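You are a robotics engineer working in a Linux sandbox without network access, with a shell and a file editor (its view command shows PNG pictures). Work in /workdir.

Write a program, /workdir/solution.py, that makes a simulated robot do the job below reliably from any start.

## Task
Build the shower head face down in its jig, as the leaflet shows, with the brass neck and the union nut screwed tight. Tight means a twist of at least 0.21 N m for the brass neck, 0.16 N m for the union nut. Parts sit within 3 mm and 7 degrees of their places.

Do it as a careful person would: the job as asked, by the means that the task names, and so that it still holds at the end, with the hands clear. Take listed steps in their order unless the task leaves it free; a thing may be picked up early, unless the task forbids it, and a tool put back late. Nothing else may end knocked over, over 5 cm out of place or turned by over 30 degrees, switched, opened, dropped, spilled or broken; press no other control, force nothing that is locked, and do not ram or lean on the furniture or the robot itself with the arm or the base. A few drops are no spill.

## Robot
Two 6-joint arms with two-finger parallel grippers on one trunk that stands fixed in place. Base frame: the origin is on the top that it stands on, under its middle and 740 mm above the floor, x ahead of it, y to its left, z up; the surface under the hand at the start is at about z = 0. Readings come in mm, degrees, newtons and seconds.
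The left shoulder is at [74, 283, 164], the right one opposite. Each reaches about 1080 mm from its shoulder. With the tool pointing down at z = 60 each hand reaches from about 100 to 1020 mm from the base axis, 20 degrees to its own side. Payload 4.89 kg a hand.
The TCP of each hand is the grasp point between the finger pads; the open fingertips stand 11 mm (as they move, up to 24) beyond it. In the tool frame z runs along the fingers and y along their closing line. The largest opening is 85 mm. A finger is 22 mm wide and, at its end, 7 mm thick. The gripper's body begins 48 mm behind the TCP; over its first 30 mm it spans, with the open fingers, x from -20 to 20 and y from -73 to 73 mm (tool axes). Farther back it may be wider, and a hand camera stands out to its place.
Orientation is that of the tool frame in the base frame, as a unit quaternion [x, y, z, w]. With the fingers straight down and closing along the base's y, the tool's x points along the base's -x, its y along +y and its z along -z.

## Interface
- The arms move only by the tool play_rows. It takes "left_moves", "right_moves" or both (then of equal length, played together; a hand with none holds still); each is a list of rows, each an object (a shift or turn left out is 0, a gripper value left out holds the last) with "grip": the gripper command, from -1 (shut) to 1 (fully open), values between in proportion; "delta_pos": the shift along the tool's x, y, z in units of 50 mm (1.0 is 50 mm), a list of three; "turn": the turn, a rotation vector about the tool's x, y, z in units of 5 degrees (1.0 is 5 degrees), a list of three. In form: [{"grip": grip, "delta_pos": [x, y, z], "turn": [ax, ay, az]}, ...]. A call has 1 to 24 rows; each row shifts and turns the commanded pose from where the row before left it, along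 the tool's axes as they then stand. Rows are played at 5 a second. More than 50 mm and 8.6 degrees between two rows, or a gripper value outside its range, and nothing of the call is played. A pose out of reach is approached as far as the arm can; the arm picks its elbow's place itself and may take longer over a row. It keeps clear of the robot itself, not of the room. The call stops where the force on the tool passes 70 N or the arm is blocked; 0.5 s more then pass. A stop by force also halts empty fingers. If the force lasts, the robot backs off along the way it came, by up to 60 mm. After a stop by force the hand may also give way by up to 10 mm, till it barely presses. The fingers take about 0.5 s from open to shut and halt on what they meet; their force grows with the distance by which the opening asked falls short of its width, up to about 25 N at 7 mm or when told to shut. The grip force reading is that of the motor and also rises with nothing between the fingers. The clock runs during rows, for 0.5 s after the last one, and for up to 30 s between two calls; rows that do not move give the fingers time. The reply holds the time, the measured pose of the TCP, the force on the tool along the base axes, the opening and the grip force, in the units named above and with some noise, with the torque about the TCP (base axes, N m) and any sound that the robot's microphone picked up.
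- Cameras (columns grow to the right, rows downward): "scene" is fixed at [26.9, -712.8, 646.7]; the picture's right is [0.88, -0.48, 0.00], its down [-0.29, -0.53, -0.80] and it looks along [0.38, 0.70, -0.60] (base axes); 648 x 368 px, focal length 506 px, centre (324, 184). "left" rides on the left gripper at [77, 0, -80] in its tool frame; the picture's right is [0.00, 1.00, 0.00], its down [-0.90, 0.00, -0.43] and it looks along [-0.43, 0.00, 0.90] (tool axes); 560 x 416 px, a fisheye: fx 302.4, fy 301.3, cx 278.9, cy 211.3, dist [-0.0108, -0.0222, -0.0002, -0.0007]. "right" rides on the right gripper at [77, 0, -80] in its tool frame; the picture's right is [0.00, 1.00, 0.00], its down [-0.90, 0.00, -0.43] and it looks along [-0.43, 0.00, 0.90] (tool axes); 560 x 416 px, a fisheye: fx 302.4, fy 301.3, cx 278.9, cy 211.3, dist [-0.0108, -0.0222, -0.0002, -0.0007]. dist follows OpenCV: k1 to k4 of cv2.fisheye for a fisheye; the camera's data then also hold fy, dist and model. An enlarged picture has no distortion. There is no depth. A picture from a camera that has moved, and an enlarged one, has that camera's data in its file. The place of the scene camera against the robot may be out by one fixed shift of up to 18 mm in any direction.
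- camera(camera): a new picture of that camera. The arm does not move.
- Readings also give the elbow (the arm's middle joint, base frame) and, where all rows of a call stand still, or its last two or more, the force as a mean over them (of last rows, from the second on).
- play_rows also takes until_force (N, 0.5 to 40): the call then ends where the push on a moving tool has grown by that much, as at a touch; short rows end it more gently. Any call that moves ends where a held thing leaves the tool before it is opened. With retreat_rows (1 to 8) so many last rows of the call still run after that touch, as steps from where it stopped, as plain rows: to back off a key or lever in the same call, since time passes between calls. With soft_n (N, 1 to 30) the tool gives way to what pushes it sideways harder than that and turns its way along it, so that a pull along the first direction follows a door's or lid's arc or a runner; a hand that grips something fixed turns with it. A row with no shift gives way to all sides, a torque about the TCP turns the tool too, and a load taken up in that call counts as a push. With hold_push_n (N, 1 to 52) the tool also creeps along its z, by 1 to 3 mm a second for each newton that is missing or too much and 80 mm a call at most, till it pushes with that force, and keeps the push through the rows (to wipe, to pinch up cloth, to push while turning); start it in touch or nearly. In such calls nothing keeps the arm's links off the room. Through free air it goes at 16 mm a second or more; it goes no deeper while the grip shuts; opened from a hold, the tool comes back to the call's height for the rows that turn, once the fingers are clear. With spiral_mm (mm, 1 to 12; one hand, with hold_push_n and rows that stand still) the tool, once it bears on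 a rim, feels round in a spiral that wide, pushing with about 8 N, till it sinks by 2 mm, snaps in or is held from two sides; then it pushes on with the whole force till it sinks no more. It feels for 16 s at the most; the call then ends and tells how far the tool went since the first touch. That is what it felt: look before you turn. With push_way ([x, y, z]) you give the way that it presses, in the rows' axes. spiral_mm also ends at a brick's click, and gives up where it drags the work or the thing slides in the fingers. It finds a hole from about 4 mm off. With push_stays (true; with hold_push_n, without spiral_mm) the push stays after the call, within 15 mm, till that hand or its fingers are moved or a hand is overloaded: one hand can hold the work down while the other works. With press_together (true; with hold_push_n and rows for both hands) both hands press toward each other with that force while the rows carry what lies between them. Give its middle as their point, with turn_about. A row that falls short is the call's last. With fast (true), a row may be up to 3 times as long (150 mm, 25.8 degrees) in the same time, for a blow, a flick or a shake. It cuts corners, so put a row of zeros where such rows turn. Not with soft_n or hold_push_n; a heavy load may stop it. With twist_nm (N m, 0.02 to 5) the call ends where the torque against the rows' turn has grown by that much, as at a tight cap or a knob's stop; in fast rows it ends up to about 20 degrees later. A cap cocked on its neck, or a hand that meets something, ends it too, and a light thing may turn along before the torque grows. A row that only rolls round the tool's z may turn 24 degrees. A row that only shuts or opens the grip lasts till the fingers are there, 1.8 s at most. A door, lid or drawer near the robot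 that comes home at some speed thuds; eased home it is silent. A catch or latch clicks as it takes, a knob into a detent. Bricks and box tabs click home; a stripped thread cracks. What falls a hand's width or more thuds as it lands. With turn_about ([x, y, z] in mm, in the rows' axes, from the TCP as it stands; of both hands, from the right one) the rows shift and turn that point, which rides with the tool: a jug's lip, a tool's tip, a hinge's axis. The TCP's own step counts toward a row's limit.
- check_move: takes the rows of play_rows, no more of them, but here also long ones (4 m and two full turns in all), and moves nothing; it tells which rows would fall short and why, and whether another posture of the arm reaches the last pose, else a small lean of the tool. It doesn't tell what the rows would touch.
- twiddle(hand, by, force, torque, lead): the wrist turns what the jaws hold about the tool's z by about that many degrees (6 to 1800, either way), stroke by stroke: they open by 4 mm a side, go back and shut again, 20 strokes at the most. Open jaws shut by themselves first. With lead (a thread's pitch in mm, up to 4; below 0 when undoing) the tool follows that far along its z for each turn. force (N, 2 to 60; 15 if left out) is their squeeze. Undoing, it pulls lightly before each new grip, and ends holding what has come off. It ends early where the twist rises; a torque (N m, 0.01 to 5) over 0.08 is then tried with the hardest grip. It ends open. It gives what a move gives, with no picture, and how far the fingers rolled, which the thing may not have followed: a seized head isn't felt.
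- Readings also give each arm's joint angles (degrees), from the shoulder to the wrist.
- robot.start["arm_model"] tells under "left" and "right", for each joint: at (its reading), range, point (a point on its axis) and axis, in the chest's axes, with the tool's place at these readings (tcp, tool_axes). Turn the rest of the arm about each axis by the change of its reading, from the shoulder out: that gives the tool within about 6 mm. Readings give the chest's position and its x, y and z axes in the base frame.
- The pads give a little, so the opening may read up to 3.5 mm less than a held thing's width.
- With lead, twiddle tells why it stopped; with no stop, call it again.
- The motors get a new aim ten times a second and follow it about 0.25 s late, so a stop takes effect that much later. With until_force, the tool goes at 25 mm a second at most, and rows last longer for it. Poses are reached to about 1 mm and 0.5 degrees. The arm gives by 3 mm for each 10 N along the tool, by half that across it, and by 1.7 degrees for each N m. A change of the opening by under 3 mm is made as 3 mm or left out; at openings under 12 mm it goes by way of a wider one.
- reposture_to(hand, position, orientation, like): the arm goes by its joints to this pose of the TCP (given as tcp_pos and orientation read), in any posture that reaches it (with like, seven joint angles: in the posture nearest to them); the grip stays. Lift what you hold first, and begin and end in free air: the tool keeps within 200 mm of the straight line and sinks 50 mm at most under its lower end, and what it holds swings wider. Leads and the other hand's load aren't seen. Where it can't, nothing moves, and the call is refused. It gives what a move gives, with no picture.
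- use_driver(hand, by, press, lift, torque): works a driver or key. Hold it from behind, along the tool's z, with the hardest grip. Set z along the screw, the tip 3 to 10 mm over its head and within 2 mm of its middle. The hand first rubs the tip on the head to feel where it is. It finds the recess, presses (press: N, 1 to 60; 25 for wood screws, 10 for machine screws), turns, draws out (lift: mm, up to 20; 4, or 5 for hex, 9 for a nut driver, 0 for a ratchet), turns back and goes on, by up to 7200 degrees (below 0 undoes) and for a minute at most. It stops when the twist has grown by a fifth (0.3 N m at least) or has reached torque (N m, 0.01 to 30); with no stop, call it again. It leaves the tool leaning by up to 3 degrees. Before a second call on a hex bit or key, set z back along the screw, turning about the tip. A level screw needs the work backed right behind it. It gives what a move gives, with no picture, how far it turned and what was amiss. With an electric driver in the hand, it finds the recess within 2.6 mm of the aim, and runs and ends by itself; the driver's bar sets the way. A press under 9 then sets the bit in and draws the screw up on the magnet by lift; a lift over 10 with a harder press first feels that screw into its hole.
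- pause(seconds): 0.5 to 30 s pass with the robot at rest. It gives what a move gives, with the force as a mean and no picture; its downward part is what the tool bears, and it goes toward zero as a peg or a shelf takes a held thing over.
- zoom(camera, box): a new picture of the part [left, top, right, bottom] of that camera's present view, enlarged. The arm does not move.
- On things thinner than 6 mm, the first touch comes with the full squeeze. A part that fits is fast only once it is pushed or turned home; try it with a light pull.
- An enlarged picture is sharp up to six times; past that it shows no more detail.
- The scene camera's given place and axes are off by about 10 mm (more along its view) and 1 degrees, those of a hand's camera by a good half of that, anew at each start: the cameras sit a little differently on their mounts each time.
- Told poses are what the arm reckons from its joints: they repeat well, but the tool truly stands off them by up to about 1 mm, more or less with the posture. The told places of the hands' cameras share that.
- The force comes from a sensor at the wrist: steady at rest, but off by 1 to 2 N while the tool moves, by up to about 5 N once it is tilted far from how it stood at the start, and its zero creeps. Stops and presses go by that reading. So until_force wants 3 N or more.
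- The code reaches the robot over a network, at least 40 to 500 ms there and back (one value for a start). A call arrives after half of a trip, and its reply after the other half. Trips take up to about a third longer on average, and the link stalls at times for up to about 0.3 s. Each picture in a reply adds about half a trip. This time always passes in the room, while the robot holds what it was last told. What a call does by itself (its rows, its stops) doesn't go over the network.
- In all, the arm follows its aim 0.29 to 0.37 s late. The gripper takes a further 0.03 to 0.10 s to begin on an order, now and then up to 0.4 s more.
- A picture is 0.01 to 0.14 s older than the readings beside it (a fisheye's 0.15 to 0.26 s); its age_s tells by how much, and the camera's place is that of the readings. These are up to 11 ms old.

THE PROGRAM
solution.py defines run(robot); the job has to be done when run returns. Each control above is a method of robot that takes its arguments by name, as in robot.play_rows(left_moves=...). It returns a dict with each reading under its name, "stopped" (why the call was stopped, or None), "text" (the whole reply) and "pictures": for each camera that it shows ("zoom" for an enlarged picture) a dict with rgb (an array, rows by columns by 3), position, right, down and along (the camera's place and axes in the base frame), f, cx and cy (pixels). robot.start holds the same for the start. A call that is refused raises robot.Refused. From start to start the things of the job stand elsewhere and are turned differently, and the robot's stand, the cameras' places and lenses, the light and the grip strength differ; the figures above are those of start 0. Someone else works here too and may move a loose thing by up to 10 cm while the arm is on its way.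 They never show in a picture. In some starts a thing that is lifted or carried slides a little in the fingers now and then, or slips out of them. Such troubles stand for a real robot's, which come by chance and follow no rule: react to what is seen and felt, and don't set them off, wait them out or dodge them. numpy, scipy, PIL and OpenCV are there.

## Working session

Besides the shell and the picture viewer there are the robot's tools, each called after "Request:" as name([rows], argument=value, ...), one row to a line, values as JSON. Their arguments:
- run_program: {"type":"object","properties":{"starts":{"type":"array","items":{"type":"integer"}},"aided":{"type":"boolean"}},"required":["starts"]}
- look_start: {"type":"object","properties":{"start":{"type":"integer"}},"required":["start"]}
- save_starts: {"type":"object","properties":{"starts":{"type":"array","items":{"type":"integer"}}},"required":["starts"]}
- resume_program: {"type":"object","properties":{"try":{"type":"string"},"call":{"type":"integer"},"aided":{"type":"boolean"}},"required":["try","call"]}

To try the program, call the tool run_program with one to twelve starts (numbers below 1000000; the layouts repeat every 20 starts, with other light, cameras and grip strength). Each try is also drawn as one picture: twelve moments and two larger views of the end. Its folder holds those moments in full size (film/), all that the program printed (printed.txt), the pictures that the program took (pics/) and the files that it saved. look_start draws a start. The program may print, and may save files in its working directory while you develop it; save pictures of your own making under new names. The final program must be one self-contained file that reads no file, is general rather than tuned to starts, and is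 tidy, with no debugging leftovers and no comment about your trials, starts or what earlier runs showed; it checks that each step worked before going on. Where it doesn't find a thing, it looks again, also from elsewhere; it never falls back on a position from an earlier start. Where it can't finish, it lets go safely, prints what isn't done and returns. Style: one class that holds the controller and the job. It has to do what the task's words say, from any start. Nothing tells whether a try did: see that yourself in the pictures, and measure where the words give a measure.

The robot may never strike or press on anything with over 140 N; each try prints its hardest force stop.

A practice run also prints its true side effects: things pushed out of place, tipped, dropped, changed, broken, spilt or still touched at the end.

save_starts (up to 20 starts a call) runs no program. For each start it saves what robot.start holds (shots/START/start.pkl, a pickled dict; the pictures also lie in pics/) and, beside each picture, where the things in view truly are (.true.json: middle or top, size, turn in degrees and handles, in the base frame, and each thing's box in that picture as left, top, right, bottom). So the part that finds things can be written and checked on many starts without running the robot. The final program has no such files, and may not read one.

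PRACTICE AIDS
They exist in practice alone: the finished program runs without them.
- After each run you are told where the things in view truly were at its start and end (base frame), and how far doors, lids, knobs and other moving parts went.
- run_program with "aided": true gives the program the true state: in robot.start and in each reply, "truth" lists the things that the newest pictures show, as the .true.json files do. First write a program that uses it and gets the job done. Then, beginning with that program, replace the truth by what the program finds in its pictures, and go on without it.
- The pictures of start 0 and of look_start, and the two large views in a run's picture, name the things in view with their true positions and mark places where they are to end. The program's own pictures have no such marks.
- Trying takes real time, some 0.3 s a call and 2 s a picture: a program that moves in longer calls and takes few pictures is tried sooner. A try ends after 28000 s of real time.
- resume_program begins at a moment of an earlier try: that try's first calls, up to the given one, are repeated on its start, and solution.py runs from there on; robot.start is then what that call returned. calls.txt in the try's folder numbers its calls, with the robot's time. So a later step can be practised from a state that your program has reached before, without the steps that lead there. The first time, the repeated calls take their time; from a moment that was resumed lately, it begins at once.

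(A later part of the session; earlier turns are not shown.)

```bash
cd /workdir && ls dev runs && cat dev/base.py dev/base2.py dev/e7.py
```

```text
dev:
base.py
base2.py
cal1.py
cal2.py
e1.py
e2.py
e3.py
e4.py
e5.py
e6.py
e7.py
geo.py
mont.py
t1.py
tri.py
vis.py
vtools.py

runs:
002_start1
003_start0
004_start0
005_start0
006_start0
007_start0
008_start18
008_start2
008_start6
009_start0
import pickle, json, os
import numpy as np, cv2
from scipy.spatial.transform import Rotation as Rot

DOWN = np.diag([-1.0, 1.0, -1.0])
def rz(d): return Rot.from_euler('z', d, degrees=True).as_matrix()
def ry(d): return Rot.from_euler('y', d, degrees=True).as_matrix()
def rx(d): return Rot.from_euler('x', d, degrees=True).as_matrix()

class B:
    def __init__(s, robot):
        s.robot = robot; s.r = robot.start; s.n = 0
        s.truth = {}
        s.take(robot.start)
    def take(s, r):
        s.r = {**s.r, 'stopped': None, **r}
        for t in r.get('truth', []) or []:
            s.truth[t['name']] = t
        return r
    def pose(s, h):
        return np.array(s.r[h+'_tcp_pos'], float), Rot.from_quat(s.r[h+'_orientation']).as_matrix()
    def rows(s, p0, R0, p1, R1, step=45, ang=8):
        rv = Rot.from_matrix(R0.T @ R1).as_rotvec()
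        n = max(1, int(np.ceil(max(np.linalg.norm(p1-p0)/step, np.degrees(np.linalg.norm(rv))/ang))))
        out = []; R = R0
        for i in range(n):
            out.append({'delta_pos': (R.T @ (p1-p0)/n/50).tolist(), 'turn': (np.degrees(rv)/n/5).tolist()})
            R = R @ Rot.from_rotvec(rv/n).as_matrix()
        return out
    def go(s, h, p, R=None, grip=None, step=45, **kw):
        p0, R0 = s.pose(h)
        if R is None: R = R0
        rows = s.rows(p0, R0, np.array(p, float), R, step)
        if grip is not None:
            for r in rows: r['grip'] = grip
        while rows:
            s.take(s.robot.play_rows(**{h+'_moves': rows[:24]}, **kw)); rows = rows[24:]
            if s.r['stopped']: print('STOP', s.r['stopped']); break
        p1, R1 = s.pose(h)
        print('go', h, np.round(p,1), 'err', np.round(p1-p,1), 'ang %.2f' % np.degrees(Rot.from_matrix(R1.T@R).magnitude()), s.r[h+'_joint angles'], s.r[h+'_contact_force'], 't', s.r['t'])
        return s.r
    def save(s, name, pic):
        cv2.imwrite(name+'.png', pic['rgb'][:, :, ::-1])
        pickle.dump({'pic': pic, 'r': {k: v for k, v in s.r.items() if k != 'pictures'}}, open(name+'.pkl', 'wb'))
    def cam(s, c, name):
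        s.take(s.robot.camera(camera=c)); p = s.r['pictures'][c]; s.save(name, p); return p
    def zoom(s, c, box, name):
        s.take(s.robot.zoom(camera=c, box=[int(b) for b in box])); p = s.r['pictures']['zoom']; s.save(name, p); return p

def project(pic, P):
    d = np.asarray(P, float) - pic['position']
    x, y, z = d @ pic['right'], d @ pic['down'], d @ pic['along']
    if pic.get('model') == 'fisheye':
        r = np.hypot(x, y); th = np.arctan2(r, z); k = pic['dist']
        td = th*(1+k[0]*th**2+k[1]*th**4+k[2]*th**6+k[3]*th**8)
        sc = td/np.maximum(r, 1e-9)
        return np.stack([pic['cx']+pic['f']*x*sc, pic['cy']+pic['fy']*y*sc], -1)
    return np.stack([pic['cx']+pic['f']*x/z, pic['cy']+pic.get('fy', pic['f'])*y/z], -1)

def zoom_at(b, cam, pic, P, rad, name):
    c = project(pic, P)
    d = np.linalg.norm(np.asarray(P)-pic['position'])
    w = max(rad/d*pic['f'], 10)
    box = [max(0,c[0]-w), max(0,c[1]-w), min(560,c[0]+w), min(416,c[1]+w)]
    try:
        return b.zoom(cam, box, name)
    except b.robot.Refused as e:
        print('refused', name, box, e)
np.set_printoptions(suppress=True)
class C(B):
    def __init__(s, robot):
        super().__init__(robot)
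        s.cmd = {h: s.pose(h) for h in ('left', 'right')}
        s.cnt = {h: 1 for h in s.cmd}
    def show(s, h, tag):
        r = s.r
        p, R = s.pose(h)
        extra = [l for l in r['text'].split('\n') if not l.startswith(('left_', 'right_', 'chest', 't:', 'left joints', 'right joints', 'stopped'))]
        print(f"{tag:10s} t{r['t']} p{p} rot{np.round(np.degrees(Rot.from_matrix(R@DOWN.T).as_rotvec()),1)} F{r[h+'_contact_force']} M{r[h+'_moment']} w{r[h+'_width']} g{r[h+'_grip_force']} j6 {r[h+'_joint angles'][6]}", (r['stopped'] or '')[14:130], extra or '')
    def sync(s, h):
        s.cmd[h] = s.pose(h); s.cnt[h] = 1
    def mv(s, h, p, R=None, grip=None, step=45, tag='mv', **kw):
        p0, R0 = s.cmd[h]
        p = np.array(p, float)
        if R is None: R = R0
        rows = s.rows(p0, R0, p, R, step)
        if grip is not None:
            for r in rows: r['grip'] = grip
        while rows:
            s.take(s.robot.play_rows(**{h+'_moves': rows[:24]}, **kw)); rows = rows[24:]
            if s.r['stopped']: break
        pm, Rm = s.pose(h)
        if s.r['stopped'] or kw or np.linalg.norm(pm-p) > 2.5: s.sync(h)
        else:
            s.cnt[h] += 1; k = 1/s.cnt[h]
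            s.cmd[h] = (p + k*(pm-p), R @ Rot.from_rotvec(k*Rot.from_matrix(R.T@Rm).as_rotvec()).as_matrix())
        s.show(h, tag)
    def grip(s, h, w):
        s.take(s.robot.play_rows(**{h+'_moves': [{'grip': float(np.clip(w/42.5-1, -1, 1))}]})); s.show(h, f'grip{w}')
    def push(s, h, n, rows=5, **kw):
        s.take(s.robot.play_rows(**{h+'_moves': [{} for _ in range(rows)]}, hold_push_n=n, **kw)); s.sync(h); s.show(h, f'push{n}')
    def tw(s, h, **kw):
        s.take(s.robot.twiddle(hand=h, **kw)); s.sync(h); s.show(h, 'twiddle')
    def tr(s, n):
        t = s.truth[n]; print('   TRUTH', n, t['centre'], 'yaw', t['yaw'], 'tilt', t['tilt'], t['foot_top_z'], [(k, v) for k, v in t.items() if k not in ('name','centre','size','yaw','tilt','foot_top_z','box')])
    def shot(s, h, P, rad, name):
        p = s.cam(h, 'f_'+name); zoom_at(s, h, p, P, rad, 'z_'+name)
def run(robot):
    b = C(robot)
    b.mv('right', [450, -300, 300], DOWN); b.mv('left', [400, 400, 300], DOWN)
    T = {k: np.array(v['centre']) for k, v in b.truth.items()}
    T['jig'] = np.array([323.3, -0.4, 15])
    def views(h, n, yaw, rad):
        c = T[n]
        for i, (d, pitch, dy) in enumerate([(260, 0, 0), (150, 25, 0), (125, 0, 0), (135, 0, 70), (150, -20, 0), (160, -35, 0)]):
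            if rad > 60: d += 25
            R = rz(yaw+dy) @ ry(pitch) @ DOWN
            cam = c - d*(R @ [-0.43, 0, 0.903])
            p = cam - R @ [77, 0, -80]
            p[2] = max(p[2], 58)
            if i == 0: b.mv(h, [b.cmd[h][0][0], b.cmd[h][0][1], 200])
            b.mv(h, p, R)
            pic = b.cam(h, 'x'); zoom_at(b, h, pic, c, rad, f'g_{n[:4]}_{i}')
    views('right', 'swivel ball', 0, 26)
    views('right', 'jig', 0, 100)
    views('right', 'nozzle mat', 0, 66)
    views('right', 'inlet strainer', 100, 22)
    views('right', 'flow limiter', 100, 22)
    views('right', 'brass neck', 100, 26)
    b.mv('right', [400, -350, 250], DOWN)
    views('left', 'chrome cover', -30, 72)
    views('left', 'spray plate', -120, 72)
    views('left', 'union nut', -150, 28)
```

```bash
cd /workdir && cat dev/vis.py dev/vtools.py dev/t1.py dev/mont.py
```

```text
import cv2
import numpy as np
from scipy.spatial.transform import Rotation

# Half sections in mm, origin at the middle of the foot.  "round" is turned about z and "square" is swept round a
# square; each is a closed polygon of (radius or half width, height, 1 where that corner shows as an edge).
# "dots" are flat discs: (x, y, z, radius).
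def _grid(z, clear):
    return [(x, y, z, 1.7) for x in range(-40, 41, 10) for y in range(-40, 41, 10) if np.hypot(x, y) > clear]

SHAPES = {
    "jig": dict(square=[(0, 0, 0), (75.2, 0, 1), (75.2, 17, 1), (52, 17, 0), (50.5, 15.5, 0), (50.5, 12, 0), (0, 12, 0)]),
    "plate": dict(round=[(0, 2, 0), (9, 2, 0), (9, 37, 1), (7.5, 38.5, 1), (0, 38.5, 0)],
                  square=[(0, 0, 0), (50, 0, 1), (50, 8, 1), (48, 8, 0), (46, 2, 0), (0, 2, 0)], dots=_grid(2, 17)),
    "mat": dict(round=[(9.5, 0, 0), (15, 0, 0), (15, 12.5, 1), (14, 13.5, 0), (9.5, 13.5, 1)],
                square=[(15, 0, 0), (45.5, 0, 1), (45.5, 2.5, 1), (15, 2.5, 0)], dots=_grid(2.5, 17)),
    "cover": dict(round=[(9.5, 4, 0), (24, 4, 0), (24, 19.6, 1), (22, 21.6, 1), (9.5, 21.6, 1)],
                  square=[(24, 4, 0), (50, 4, 1), (50, 6, 1), (24, 6, 0)]),
    "neck": dict(round=[(0, 0, 0), (15, 0, 0), (15, 13, 0), (14, 13.5, 0), (14, 22, 1), (13, 23, 1), (8.6, 23, 1), (7.4, 21.8, 1), (7.4, 14, 0), (0, 14, 0)]),
    "limiter": dict(round=[(0, 0, 0), (6, 0, 0), (7, 1, 1), (7, 3.2, 1), (7, 4.8, 1), (7, 16, 1), (6, 17, 1), (4, 17.2, 1), (0, 17.2, 0)]),
    "ball": dict(round=[(0, 0, 0), (9, 0, 0), (12.5, 9, 0), (10, 16, 1), (10, 26, 0), (10.5, 26, 1), (10.5, 32, 1), (9.5, 33, 1), (8.3, 33, 1), (7.2, 32, 1), (7.2, 25, 0), (0, 25, 0)]),
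    "nut": dict(round=[(14, 0, 0), (18, 0, 0), (18, 24, 0), (17.3, 25, 1), (10.7, 25, 1), (10.7, 23, 0), (14, 20, 0)]),
    "strainer": dict(round=[(0, 0, 0), (6, 0, 0), (6.6, 1, 1), (6.6, 7.4, 0), (10, 7.4, 1), (10, 9.6, 1), (7, 10, 1), (7, 17, 1), (4, 20, 1), (0, 20, 0)]),
}

def frame(position=(0, 0, 0), turn=(0, 0, 0)):
    """A 4 x 4 pose from a position in mm and a rotation vector in degrees."""
    pose = np.eye(4)
    pose[:3, :3] = Rotation.from_rotvec(turn, degrees=True).as_matrix()
    pose[:3, 3] = position
    return pose

def nudge(step):
    return frame(step[:3], step[3:])

def twist(pose):
    """The position and the rotation vector of a pose, as six numbers."""
    return np.r_[pose[:3, 3], Rotation.from_matrix(pose[:3, :3]).as_rotvec(degrees=True)]

def apply(pose, points):
    return np.asarray(points, float) @ np.swapaxes(pose[..., :3, :3], -1, -2) + (pose[..., None, :3, 3] if pose.ndim > 2 else pose[:3, 3])

inverse = np.linalg.inv

def sample(image, pixels):
    pixels = pixels.astype(np.float32)
    return cv2.remap(image, pixels[..., 0], pixels[..., 1], cv2.INTER_LINEAR, borderMode=cv2.BORDER_REPLICATE)


class Vis:
    def __init__(self):
        self.sections = {}

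    def make_view(self, picture, mount, tool=None, width=85):
        told = np.eye(4)
        axes = np.column_stack([picture[key] for key in ("right", "down", "along")])
        told[:3, :3] = Rotation.from_matrix(axes).as_matrix()
        told[:3, 3] = picture["position"]
        return dict(rgb=picture["rgb"].astype(np.float32), told=told, pose=told @ mount, tool=tool, width=width,
                    focal=np.array([picture["f"], picture.get("fy", picture["f"])]),
                    centre=np.array([picture["cx"], picture["cy"]]), dist=picture.get("dist"))

    @staticmethod
    def project(view, points):
        local = (points - view["pose"][:3, 3]) @ view["pose"][:3, :3]
        if view["dist"] is None:
            return local[..., :2] / np.maximum(local[..., 2:], 1) * view["focal"] + view["centre"]
        off = np.maximum(np.linalg.norm(local[..., :2], axis=-1, keepdims=True), 1e-9)
        angle = np.arctan2(off, local[..., 2:])
        bent = angle * np.polyval([*view["dist"][::-1], 1], np.minimum(angle, 1.3) ** 2)
        return local[..., :2] / off * bent * view["focal"] + view["centre"]

    def inside(self, name, points):
        """Which points (in the thing's own frame) lie within its material."""
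        hit = np.zeros(points.shape[:-1], bool)
        for kind, span in (("round", np.hypot(points[..., 0], points[..., 1])), ("square", np.abs(points[..., :2]).max(-1))):
            if kind not in SHAPES[name]:
                continue
            if (name, kind) not in self.sections:
                section = np.zeros((420, 800), np.uint8)
                cv2.fillPoly(section, [np.int32(np.array(SHAPES[name][kind])[:, :2] * 10 + (0.5, 5.5))], 1)
                self.sections[name, kind] = cv2.erode(section, np.ones((3, 3), np.uint8)) > 0
            rows = np.clip(points[..., 2] * 10 + 5.5, 0, 419).astype(int)
            hit |= self.sections[name, kind][rows, np.clip(span * 10 + 0.5, 0, 799).astype(int)]
        return hit

    @staticmethod
    def tip_reach(width):
        """How far the fingertips stand beyond the TCP at this opening."""
        return np.sqrt(57.2 ** 2 - (width / 2 - 5) ** 2) - 32.4

    def outline(self, name, pose, view, others=()):
        """Points and tangents (in the thing's own frame) along its edges that this view shows."""
        shape, eye = SHAPES[name], apply(inverse(pose), view["pose"][:3, 3])
        points, tangents, ids = [], [], []

        def ring(x, y, z, radius, count, i):
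            angle = np.linspace(0, 2 * np.pi, count, endpoint=False)
            cos, sin, zero = np.cos(angle), np.sin(angle), np.zeros(count)
            points.append(np.c_[x + radius * cos, y + radius * sin, z + zero])
            tangents.append(np.c_[-sin, cos, zero]); ids.extend([i] * count)

        def line(start, end, count, i):
            start, end = np.array(start, float), np.array(end, float)
            points.append(start + np.outer(np.linspace(0.04, 0.96, count), end - start))
            tangents.append(np.tile((end - start) / np.linalg.norm(end - start), (count, 1))); ids.extend([i] * count)

        profile = shape.get("round", [])
        for k, (radius, z, shows) in enumerate(profile):
            if shows:
                ring(0, 0, z, radius, 48, f'r{k}')
        for k, ((r0, z0, _), (r1, z1, shows)) in enumerate(zip(profile, profile[1:])):
            if shows and r0 == r1 and z1 > z0 + 4:
                for side in (-1, 1):
                    angle = np.arctan2(eye[1], eye[0]) + side * np.arccos(min(r0 / np.hypot(*eye[:2]), 1))
                    x, y = r0 * np.cos(angle), r0 * np.sin(angle)
                    line((x, y, z0), (x, y, z1), 8, f'w{k}')
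        corners = np.array([(1, 1), (-1, 1), (-1, -1), (1, -1), (1, 1)])
        for k, (half, z, shows) in enumerate(shape.get("square", [])):
            for a, b in zip(corners, corners[1:]) if shows else ():
                line((*a * half, z), (*b * half, z), 30, f's{k}')
        for dot in shape.get("dots", []):
            ring(*dot, 4, 'd')
        points, tangents = np.vstack(points), np.vstack(tangents)

        towards = eye - points
        towards /= np.linalg.norm(towards, axis=1, keepdims=True)
        rays = points[:, None] + towards[:, None] * np.r_[0.3:3:0.3, 3:70:0.8, 70:130:2][:, None]
        hidden = self.inside(name, rays).any(1)
        rays = apply(pose, rays)
        for other, place in others:
            hidden |= self.inside(other, apply(inverse(place), rays)).any(1)
        if view["tool"] is not None:
            x, y, z = np.moveaxis(apply(inverse(view["tool"]), rays), -1, 0)
            back, out = self.tip_reach(view["width"]) - z, np.abs(y) - view["width"] / 2
            finger = (back > -1) & (np.abs(x) < 12) & (out > 0) & (out < 9 + 0.4 * back)
            linkage = (back > 33) & (np.abs(x) < 21) & (out > 0) & (np.abs(y) < 75)
            hidden |= (finger | linkage | (z < -46) & (np.abs(x) < 40) & (np.abs(y) < 45)).any(1)
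        pixels = self.project(view, apply(pose, points))
        hidden |= ((pixels < 4) | (pixels > np.array(view["rgb"].shape[1::-1]) - 5)).any(1)
        self.ids = np.array(ids)[~hidden]
        return points[~hidden], tangents[~hidden]

    def normals(self, view, pose, points, tangents):
        pixels = self.project(view, apply(pose, points))
        along = self.project(view, apply(pose, points + 0.05 * tangents)) - pixels
        along /= np.maximum(np.linalg.norm(along, axis=-1, keepdims=True), 1e-9)
        return pixels, np.stack([along[..., 1], -along[..., 0]], -1)

    def agreement(self, name, poses, view, blur, others=()):
        """For each of these poses, how well the picture's edges run along the thing's outline (-1 to 1)."""
        if blur not in view:
            smooth = np.log(cv2.GaussianBlur(view["rgb"], (0, 0), blur) + 20)
            gx, gy = (cv2.Sobel(smooth, -1, *axis) * blur / 8 for axis in ((1, 0), (0, 1)))
            energy = (gx * gx + gy * gy).sum(-1) + 0.03 ** 2
            view[blur] = np.dstack([(gx * gx - gy * gy).sum(-1) / energy, 2 * (gx * gy).sum(-1) / energy])
        points, tangents = self.outline(name, poses[len(poses) // 2], view, others)
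        scores = np.zeros(len(poses))
        for first in range(0, len(poses) if len(points) > 20 else 0, 500):
            pixels, normal = self.normals(view, poses[first:first + 500], points, tangents)
            field = sample(view[blur], pixels)
            scores[first:first + 500] = (field[..., 0] * (normal[..., 0] ** 2 - normal[..., 1] ** 2)
                                         + field[..., 1] * 2 * normal[..., 0] * normal[..., 1]).mean(1)
        return scores

    def find_edges(self, view, pixels, normal, reach):
        """For each pixel, the offset along its normal to the likeliest edge, and a weight for that edge."""
        if "smooth" not in view:
            view["smooth"] = cv2.GaussianBlur(view["rgb"], (0, 0), 0.8)
        steps = np.arange(-reach - 1.5, reach + 1.6, 0.5)
        across = pixels[:, None] + normal[:, None] * steps[:, None]
        along = (normal[:, ::-1] * (1, -1))[:, None]
        profile = sum(sample(view["smooth"], across + along * shift) for shift in (-1.5, 0, 1.5)) / 3
        slope = np.linalg.norm(profile[:, 4:] - profile[:, :-4], axis=-1)
        peak = (slope[:, 1:-1] >= slope[:, :-2]) & (slope[:, 1:-1] > slope[:, 2:])
        contrast = slope[:, 1:-1] / (profile[:, 3:-3].mean(-1) + 25)
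        strength = contrast ** 2 / (contrast ** 2 + 0.08 ** 2) * peak
        best = (strength * contrast ** 0.25 * np.exp(-(steps[3:-3] / reach) ** 2)).argmax(1)
        rows = np.arange(len(best))
        before, at, after = (slope[rows, best + k] for k in range(3))
        shift = np.clip(0.5 * (before - after) / np.minimum(before - 2 * at + after, -1e-6), -0.5, 0.5)
        return steps[3:-3][best] + 0.5 * shift, strength[rows, best]

    def refine(self, name, pose, view, expected, spread, reaches=(6, 4, 3, 2, 2), others=()):
        """Pulls a pose onto the picture's edges, within `spread` of `expected`; gives it and the share of its outline found."""
        points, tangents = self.outline(name, pose, view, others)
        if len(points) < 20:
            return pose, 0.0
        spread = np.asarray(spread, float)
        for reach in reaches:
            pixels, normal = self.normals(view, pose, points, tangents)
            offset, strength = self.find_edges(view, pixels, normal, reach)
            moved = self.project(view, apply(pose @ np.array([nudge(step) for step in np.eye(6) * 0.01]), points))
            slopes = ((moved - pixels) * normal).sum(-1).T / 0.01
            astray, step = twist(inverse(expected) @ pose), np.zeros(6)
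            for scale in (reach, reach / 2, reach / 4):
                weight = strength / (1 + ((offset - slopes @ step) / scale) ** 2) ** 2 / (0.5 * reach) ** 2
                step = np.linalg.solve(slopes.T * weight @ slopes + np.diag(spread ** -2.0),
                                       slopes.T * weight @ offset - astray / spread ** 2)
            pose = pose @ nudge(step)
        self.last = (pixels, normal, offset - slopes @ step, strength)
        return pose, float(np.mean(strength * np.exp(-(offset - slopes @ step) ** 2 / 1.5)))

    def locate(self, name, view, expected, spans, spread, others=()):
        """Searches `spans` (mm and degrees, about the thing's own axes) round a pose; gives the best pose and its quality."""
        size = max(corner[0] for kind in ("round", "square") for corner in SHAPES[name].get(kind, []))
        scale = view["focal"][0] / np.linalg.norm(expected[:3, 3] - view["pose"][:3, 3])
        unit = np.r_[1, 1, 1.3, np.full(3, 57 / size)] / scale
        spans, blur = np.asarray(spans, float), 2.0
        while np.prod(2 * np.ceil(spans / (1.5 * blur * unit)) + 1) > 6000:
            blur += 1
        counts = np.ceil(spans / (1.5 * blur * unit)).astype(int)
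        grid = np.stack(np.meshgrid(*[np.linspace(-s, s, 2 * n + 1) for s, n in zip(spans, counts)], indexing="ij"), -1).reshape(-1, 6)
        moves = np.tile(np.eye(4), (len(grid), 1, 1))
        moves[:, :3, :3], moves[:, :3, 3] = Rotation.from_rotvec(grid[:, 3:], degrees=True).as_matrix(), grid[:, :3]
        poses = expected @ moves
        scores = self.agreement(name, poses, view, blur, others)
        best = expected, 0.0
        for _ in range(6):
            top = scores.argmax()
            reaches = [r for r in (2 * blur, 1.4 * blur, blur) if r > 4] + [4, 3, 2, 2]
            found = self.refine(name, poses[top], view, expected, spread, reaches, others)
            best = max(best, found, key=lambda item: item[1])
            scores[(np.abs(grid - grid[top]) < 2.2 * blur * unit).all(1)] = -1
        return self.refine(name, best[0], view, expected, spread, (3, 2, 2), others)
import sys, pickle, glob, time
sys.path.insert(0,'/workdir/dev')
from vis import *
from mont import mont
from scipy.ndimage import maximum_filter
np.set_printoptions(suppress=True, linewidth=170, precision=2)
V=Vis()
cal={'right':nudge(np.array([-0.898,-0.578,7.981,0.4,-0.218,0.091])),'left':nudge(np.array([1.457,-3.254,-7.086,0.216,0.072,0.02]))}
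def load(f,h):
    d=pickle.load(open(f,'rb')); r=d['r']
    tool=np.eye(4); tool[:3,:3]=Rotation.from_quat(r[h+'_orientation']).as_matrix(); tool[:3,3]=r[h+'_tcp_pos']
    return V.make_view(d['pic'],cal[h],tool,r[h+'_width'])
def overlay(view,items,V=V):
    im=view['rgb'].astype(np.uint8)[...,::-1].copy()
    for name,pose,*o in items:
        P,T=V.outline(name,pose,view,*o)
        if len(P)==0: continue
        px,n=V.normals(view,pose,P,T); off,st=V.find_edges(view,px,n,2)
        for p,o_,s in zip(px,off,st):
            cv2.circle(im,tuple(np.int32(p*16)),16,(0,255,0) if s>.5 and abs(o_)<1 else (0,0,255),-1,cv2.LINE_AA,4)
    return im
def rzmap(view,pose,kind,rs,zs,part):
    # mean edge strength along rings/squares; part: 'near','far','side','all'
    sm=cv2.GaussianBlur(view['rgb'],(0,0),0.7); gx,gy=cv2.Sobel(sm,-1,1,0)/8,cv2.Sobel(sm,-1,0,1)/8
    eye=apply(inverse(pose),view['pose'][:3,3]); az=np.arctan2(eye[1],eye[0])
    if kind=='round':
        a=az+{'near':np.linspace(-1.2,1.2,50),'far':np.pi+np.linspace(-1.2,1.2,50),'all':np.linspace(0,6.283,80)}[part]
        U=np.c_[np.cos(a),np.sin(a),0*a]; T=np.c_[-np.sin(a),np.cos(a),0*a]
    else:
        a=az if isinstance(part,str) else np.radians(part); a=np.round(a/(np.pi/2))*np.pi/2
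        T=np.tile([-np.sin(a),np.cos(a),0],(40,1)); U=np.array([np.cos(a),np.sin(a),0])+T*np.linspace(-.8,.8,40)[:,None]
    S=[]
    for z in zs:
        P=rs[:,None,None]*U+[0,0,z]
        px,n=V.normals(view,pose,P,np.broadcast_to(T,P.shape))
        g=np.linalg.norm(sample(gx,px)*n[...,:1]+sample(gy,px)*n[...,1:],axis=-1)/(sample(sm,px).mean(-1)+25)
        S.append(np.sqrt(g).mean(1))
    return np.array(S)
def peaks(S,rs,zs,n=10):
    pk=np.argwhere(S==maximum_filter(S,9)); pk=sorted(pk,key=lambda k:-S[k[0],k[1]])[:n]
    return ' '.join(f'({rs[j]:.2f},{zs[i]:.2f}:{S[i,j]:.2f})' for i,j in pk)
from vtools import *
R='runs/004_start0/'
cases=[('neck','right','bras',344,-298,0),('limiter','right','flow',311,-238,0),('strainer','right','inle',281,-194,0),('mat','right','nozz',396,-161,9),('cover','left','chro',460,299,74),('plate','left','spra',184,130,15),('nut','left','unio',149,12,0),('ball','right','swiv',469,-3,0)]
ims=[]
for n,h,k,x,y,yaw in cases:
    for pre in 'zs':
        try: v=load(R+f'{pre}_{k}.pkl',h)
        except FileNotFoundError: continue
        t=time.time()
        sq='square' in SHAPES[n]
        p,q=V.locate(n,v,frame((x+2,y-2,0),(0,0,yaw+3*sq)),[6,6,0,0,0,8*sq],[20,20,1,.3,.3,30 if sq else .01])
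        print(n,pre,twist(p),round(q,2),round(time.time()-t,2))
        if pre=='z' or n=='ball': ims.append(overlay(v,[(n,p)]))
mont(ims,'tmp/m.png',4,500)
import sys, cv2, numpy as np, os
def mont(files, out, cols=3, size=None, rot=False, label=True):
    ims=[]
    for f in files:
        im = cv2.imread(f) if isinstance(f,str) else f.copy()
        if rot: im = im[::-1, ::-1].copy()
        if size: 
            k=size/max(im.shape[:2]); im=cv2.resize(im,None,fx=k,fy=k,interpolation=cv2.INTER_AREA if k<1 else cv2.INTER_CUBIC)
        if label and isinstance(f,str): cv2.putText(im,os.path.basename(f)[:-4],(4,16),0,0.5,(0,255,255),1)
        ims.append(im)
    H=max(i.shape[0] for i in ims); W=max(i.shape[1] for i in ims)
    rows=(len(ims)+cols-1)//cols
    M=np.zeros((H*rows,W*cols,3),np.uint8)
    for k,im in enumerate(ims):
        M[k//cols*H:k//cols*H+im.shape[0], k%cols*W:k%cols*W+im.shape[1]]=im
    cv2.imwrite(out,M)
if __name__=='__main__':
    mont(sys.argv[4:], sys.argv[1], int(sys.argv[2]), int(sys.argv[3]) or None)
```

Request:
run_program(starts=[0], aided=true)

```text
start 0: the program ran to its end; ended at 128 s after 174 calls; force stops 0; side effects: none; picture: runs/010_start0/film.png
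truly, at the start (base frame, mm): spray plate middle [184.0, 130.0, 19.0], turned 105.0 degrees; nozzle mat middle [396.0, -161.0, 7.0], turned 99.0 degrees; chrome cover middle [460.0, 299.0, 11.0], turned 74.0 degrees; flow limiter middle [311.0, -238.0, 9.0], turned 122.0 degrees; swivel ball middle [469.0, -3.0, 17.0], turned 51.0 degrees; inlet strainer middle [281.0, -194.0, 10.0], turned -147.0 degrees; brass neck middle [344.0, -298.0, 12.0], turned 4.0 degrees; union nut middle [149.0, 12.0, 13.0], turned 142.0 degrees; shower head leaflet middle [607.0, -26.0, 133.0], turned -91.0 degrees
truly, at the end (base frame, mm): spray plate middle [184.0, 130.0, 19.0], turned 105.0 degrees; nozzle mat middle [416.0, -244.0, 7.0], turned 102.0 degrees; chrome cover middle [460.0, 299.0, 11.0], turned 74.0 degrees; flow limiter middle [311.0, -238.0, 9.0], turned 122.0 degrees; swivel ball middle [469.0, -3.0, 17.0], turned 51.0 degrees; inlet strainer middle [281.0, -194.0, 10.0], turned -147.0 degrees; brass neck middle [344.0, -298.0, 12.0], turned 4.0 degrees; union nut middle [149.0, 12.0, 13.0], turned 142.0 degrees; shower head leaflet middle [624.0, -26.0, 133.0], turned -93.0 degrees
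9 p[490.7 281.7  80.9] rot[  6.4  24.4 -29.6] F[-1.2, -0.2, -0.3] M[0.01, -0.13, -0.01] w85.3 g0.0 j6 -22.0  
mv         t93.5 p[470.9 292.6  67.5] rot[  0.1   0.  -29.8] F[0.2, 0.2, 0.6] M[-0.01, 0.03, 0.02] w85.3 g0.2 j6 -30.7  
mv         t96.1 p[466.6 304.4  75.8] rot[-0.1  0.  40. ] F[0.7, -0.5, -0.1] M[0.07, 0.09, 0.01] w85.3 g0.0 j6 37.3  
mv         t99.0 p[438.3 311.7  84.7] rot[ -4.9 -19.6 -29.9] F[1.5, -0.5, -0.1] M[0.09, 0.17, -0.01] w85.3 g0.0 j6 -41.3  
mv         t100.2 p[421.4 321.7  81.9] rot[ -8.  -30.4 -29.3] F[1.4, -1.1, 0.7] M[0.18, 0.18, 0.03] w85.3 g0.1 j6 -49.3  ["left hand out of reach, approached as far as the arm can: row 2 (row 2: the arm would meet the robot's body; short by 7.0 mm and 4.0 degrees)"]
mv         t101.8 p[420.7 322.2 200. ] rot[ -8.1 -30.6 -29.3] F[0.9, -0.5, -0.2] M[0.06, 0.06, 0.01] w85.3 g0.1 j6 -49.4  
mv         t104.8 p[206.6 169.6 197. ] rot[   0.3   -0.  -120.1] F[0.4, 0.1, 0.3] M[0.01, 0.08, 0.02] w85.3 g0.1 j6 -87.8  
mv         t106.5 p[166.2  99.2  89.4] rot[  26.2   14.8 -117.7] F[0.5, -0.3, 0.4] M[0.03, 0.07, 0.11] w85.3 g0.0 j6 -53.8  
mv         t108.1 p[177.8 118.4  74.9] rot[  -0.1   -0.3 -119.9] F[-0.2, -0.3, 0.3] M[0.05, -0.02, 0.02] w85.3 g0.1 j6 -75.8  
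mv         t110.7 p[189.8 123.4  83.4] rot[ -0.1   0.  -49.9] F[0.1, 0.1, 0.6] M[-0.01, 0.01, 0.0] w85.3 g0.0 j6 -8.1  
mv         t113.5 p[196.1 151.7  93.3] rot[ -21.   -12.2 -118.4] F[-0.4, -0.5, -0.8] M[0.03, -0.03, -0.01] w85.3 g0.1 j6 -103.3  
mv         t114.8 p[210.1 174.8  88.9] rot[ -36.8  -21.4 -115.3] F[-0.9, -1.2, -0.9] M[0.04, -0.05, -0.02] w85.3 g0.0 j6 -128.1  
mv         t116.2 p[209.6 175.1 200. ] rot[ -36.5  -21.  -115.3] F[-0.2, -1.4, -0.9] M[0.08, 0.04, -0.09] w85.3 g0.1 j6 -127.7  
mv         t118.0 p[179.1  29.1 168.2] rot[  -0.2    0.5 -149.9] F[0.5, -0.1, 0.0] M[0.0, 0.08, 0.01] w85.3 g0.0 j6 -96.0  
mv         t119.7 p[119.1  -5.8  58.3] rot[  32.6    9.  -147.1] F[1.0, -0.7, 0.9] M[0.08, 0.17, 0.11] w85.3 g0.1 j6 -71.1  
mv         t121.3 p[128.6   0.2  59. ] rot[  -0.3   -0.3 -150.1] F[0.4, 0.0, 0.2] M[0.0, 0.07, 0.02] w85.3 g0.1 j6 -87.9  
mv         t123.9 p[152.6  -7.   58.4] rot[ -0.2   0.  -79.9] F[-0.1, 0.2, 0.2] M[-0.03, -0.01, 0.03] w85.3 g0.0 j6 -20.0  
mv         t126.8 p[155.3  15.2  69.7] rot[ -26.    -7.2 -148. ] F[-0.2, -0.7, 0.0] M[0.09, -0.02, -0.05] w85.3 g0.1 j6 -105.1  
mv         t128.0 p[175.7  26.8  70.8] rot[ -45.5  -12.2 -143.9] F[-0.9, -1.6, -1.1] M[0.11, 0.0, -0.09] w85.3 g0.1 j6 -120.5
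```

```bash
cd /workdir && head -40 runs/010_start0/printed.txt | cut -c1-220; python3 dev/mont.py tmp/m.png 6 320 $(ls runs/010_start0/g_{swiv,jig,nozz,inle}*.png); python3 dev/mont.py tmp/m2.png 6 320 $(ls runs/010_start0/g_{flow,bras,chro,spra,unio}*.png)
```

```text
mv         t1.4 p[ 449.5 -299.7  299.6] rot[ 0.3 -0.1  0. ] F[0.2, 0.5, 0.2] M[-0.06, 0.04, -0.02] w85.3 g0.0 j6 -2.2  
mv         t3.5 p[399.8 399.6 299.4] rot[ 0.  -0.1 -0.1] F[0.5, -0.2, 0.1] M[0.03, 0.09, 0.02] w85.3 g0.1 j6 -19.8  
mv         t4.7 p[ 450.2 -300.3  200.1] rot[0.  0.1 0. ] F[-0.2, 0.5, 0.4] M[-0.07, -0.04, -0.01] w85.3 g0.1 j6 -2.2  
mv         t6.8 p[434.3  -3.5 170.9] rot[-0.2  0.1  0. ] F[-0.5, -0.2, -0.2] M[0.05, -0.07, -0.02] w85.3 g0.0 j6 34.3  
mv         t8.4 p[503.8  -3.4  60.8] rot[-0.1 25.   0.1] F[-0.6, -0.6, -0.7] M[0.08, -0.05, -0.01] w85.3 g0.1 j6 23.9  
mv         t10.0 p[492.9  -3.5  58.1] rot[0.  0.1 0. ] F[0.5, 0.5, 0.0] M[-0.06, 0.07, -0.01] w85.3 g0.1 j6 30.9  
mv         t12.7 p[476.6  14.4  58.6] rot[-0.1  0.1 69.9] F[0.2, 0.1, -0.2] M[0.0, 0.03, -0.01] w85.3 g0.1 j6 -36.6  
mv         t15.5 p[461.9  -3.2  73.5] rot[ -0.1 -20.1  -0.1] F[0.9, 0.5, 0.5] M[-0.06, 0.16, -0.05] w85.3 g0.0 j6 36.2  
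mv         t16.7 p[439.2  -3.4  74.2] rot[  0.2 -35.1   0.1] F[1.4, 0.5, 1.2] M[-0.07, 0.31, -0.08] w85.3 g0.0 j6 38.2  
mv         t18.2 p[438.7  -4.  200.7] rot[  0.1 -35.1   0. ] F[0.9, 0.6, 1.0] M[-0.05, 0.24, -0.08] w85.3 g0.0 j6 38.1  
mv         t19.8 p[277.3  -0.8 192.6] rot[-0.1 -0.3  0.1] F[0.0, 0.1, 0.3] M[0.0, 0.01, -0.01] w85.3 g0.0 j6 46.2  
mv         t21.4 p[358.1  -0.5  84.4] rot[-0.1 25.   0.1] F[-0.9, -0.6, -1.0] M[0.08, -0.09, -0.01] w85.3 g0.1 j6 30.4  
mv         t23.2 p[336.1  -0.9  70.4] rot[0.  0.  0.1] F[0.2, 0.1, -0.1] M[0.0, 0.02, -0.01] w85.3 g0.0 j6 41.0  
mv         t25.8 p[326.1   7.1  79.3] rot[ 0.  -0.1 70.3] F[0.2, 0.4, -0.6] M[-0.05, 0.02, -0.01] w85.3 g0.1 j6 -27.6  
mv         t28.7 p[298.   -0.6  88.6] rot[  0.1 -20.1  -0.2] F[1.1, 0.8, 0.2] M[-0.1, 0.19, -0.05] w85.3 g0.1 j6 50.7  
mv         t29.9 p[271.5  -0.4  84.8] rot[  0.  -35.2  -0.1] F[1.3, 0.8, 1.4] M[-0.1, 0.3, -0.09] w85.3 g0.1 j6 56.9  
mv         t31.3 p[271.4  -0.5 199.6] rot[  0. -35.   0.] F[1.1, 0.3, 0.7] M[-0.05, 0.21, -0.05] w85.3 g0.0 j6 56.8  
mv         t33.0 p[ 350.4 -161.   184.1] rot[ 0.1  0.1 -0.1] F[0.1, 0.2, 0.0] M[-0.03, 0.0, 0.0] w85.3 g0.1 j6 21.6  
mv         t34.6 p[ 430.6 -161.1   75.9] rot[-0.1 25.1  0. ] F[-0.8, -0.7, -0.9] M[0.11, -0.07, -0.03] w85.3 g0.3 j6 13.0  
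mv         t36.2 p[ 408.3 -160.9   62.8] rot[0.  0.1 0.1] F[0.0, 0.0, -0.1] M[0.0, -0.01, -0.01] w85.3 g0.0 j6 18.6  
mv         t38.9 p[ 398.7 -153.    71. ] rot[-0.1  0.1 70.2] F[0.1, 0.0, -0.2] M[0.01, 0.01, -0.01] w85.3 g0.1 j6 -50.1  
mv         t41.7 p[ 371.1 -160.5   80.6] rot[  0.2 -20.1   0.1] F[1.0, 0.5, 0.7] M[-0.05, 0.19, -0.03] w85.3 g0.1 j6 24.3  
mv         t42.9 p[ 343.9 -160.3   77. ] rot[ -0.2 -34.9   0.2] F[1.5, 0.5, 1.3] M[-0.04, 0.32, -0.04] w85.3 g0.0 j6 28.8  
mv         t44.4 p[ 343.6 -161.4  199.6] rot[ -0.2 -34.8   0.2] F[1.3, 0.6, 0.9] M[-0.06, 0.26, -0.08] w85.3 g0.0 j6 28.6  
mv         t47.8 p[ 287.2 -228.3  164.2] rot[-0.1  0.  99.8] F[0.3, 0.5, -0.6] M[-0.06, 0.05, -0.01] w85.3 g0.0 j6 -86.4  
mv         t49.4 p[ 275.1 -159.4   57.7] rot[-21.8  18.4  97.9] F[1.2, -0.9, -0.3] M[0.09, 0.17, -0.09] w85.3 g0.0 j6 -54.7  
mv         t51.1 p[ 277.  -170.1   58. ] rot[  0.   -0.1 100. ] F[-0.2, 0.2, -0.4] M[-0.04, -0.02, -0.02] w85.3 g0.0 j6 -75.0  
mv         t53.7 p[ 262.  -190.6   57.5] rot[ -0.2   0.  169.9] F[0.2, 0.2, -0.2] M[-0.01, 0.02, -0.01] w85.3 g0.1 j6 -147.2  
mv         t56.5 p[ 282.6 -200.8   66.3] rot[ 17.2 -14.8  98.8] F[-0.9, 0.8, -0.1] M[-0.08, -0.13, -0.02] w85.3 g0.1 j6 -99.5  
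mv         t57.8 p[ 285.9 -223.1   67.5] rot[ 30.4 -25.6  96.5] F[-0.6, 0.8, 0.3] M[-0.08, -0.05, 0.01] w85.3 g0.0 j6 -122.9  
mv         t59.2 p[ 285.4 -223.6  199.4] rot[ 30.  -25.3  96.5] F[-1.0, 0.9, -0.1] M[-0.05, -0.12, -0.02] w85.3 g0.0 j6 -122.5  
mv         t60.9 p[ 317.3 -272.5  163.1] rot[  0.    0.1 100. ] F[0.0, 0.0, -0.1] M[0.0, 0.0, -0.01] w85.3 g0.0 j6 -96.9  
mv         t62.6 p[ 304.5 -203.5   57.5] rot[-22.2  18.5  98. ] F[1.0, -1.1, -0.4] M[0.1, 0.13, -0.1] w85.3 g0.1 j6 -63.0  
mv         t64.2 p[ 307.1 -214.5   58.3] rot[ -0.1  -0.1 100.1] F[0.1, 0.1, -0.1] M[-0.01, 0.02, -0.02] w85.3 g0.1 j6 -85.1  
mv         t66.8 p[ 292.4 -235.2   58.2] rot[ -0.2  -0.2 169.8] F[0.0, 0.4, -0.3] M[-0.04, 0.01, -0.01] w85.3 g0.1 j6 -158.2  
mv         t69.7 p[ 312.  -245.5   65.2] rot[ 17.6 -14.5  99.1] F[-0.3, 0.5, 0.0] M[-0.06, -0.04, 0.02] w85.3 g0.1 j6 -110.4  
mv         t70.9 p[ 316.1 -267.6   66.9] rot[ 30.4 -25.5  96.8] F[-1.1, 1.0, -0.1] M[-0.07, -0.11, -0.03] w85.3 g0.2 j6 -131.0  
mv         t72.3 p[ 315.6 -267.7  199.7] rot[ 30.  -25.4  96.7] F[-0.7, 1.4, 0.2] M[-0.13, -0.1, 0.02] w85.3 g0.0 j6 -130.7  
mv         t74.0 p[ 349.5 -332.4  167.1] rot[ -0.1   0.  100. ] F[-0.4, 0.2, 0.3] M[-0.02, -0.05, 0.0] w85.3 g0.0 j6 -109.3  
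mv         t75.6 p[ 338.  -263.8   57.7] rot[-22.1  18.4  98.5] F[1.1, -1.2, -0.6] M[0.11, 0.13, -0.1] w85.3 g0.2 j6 -75.6  
```

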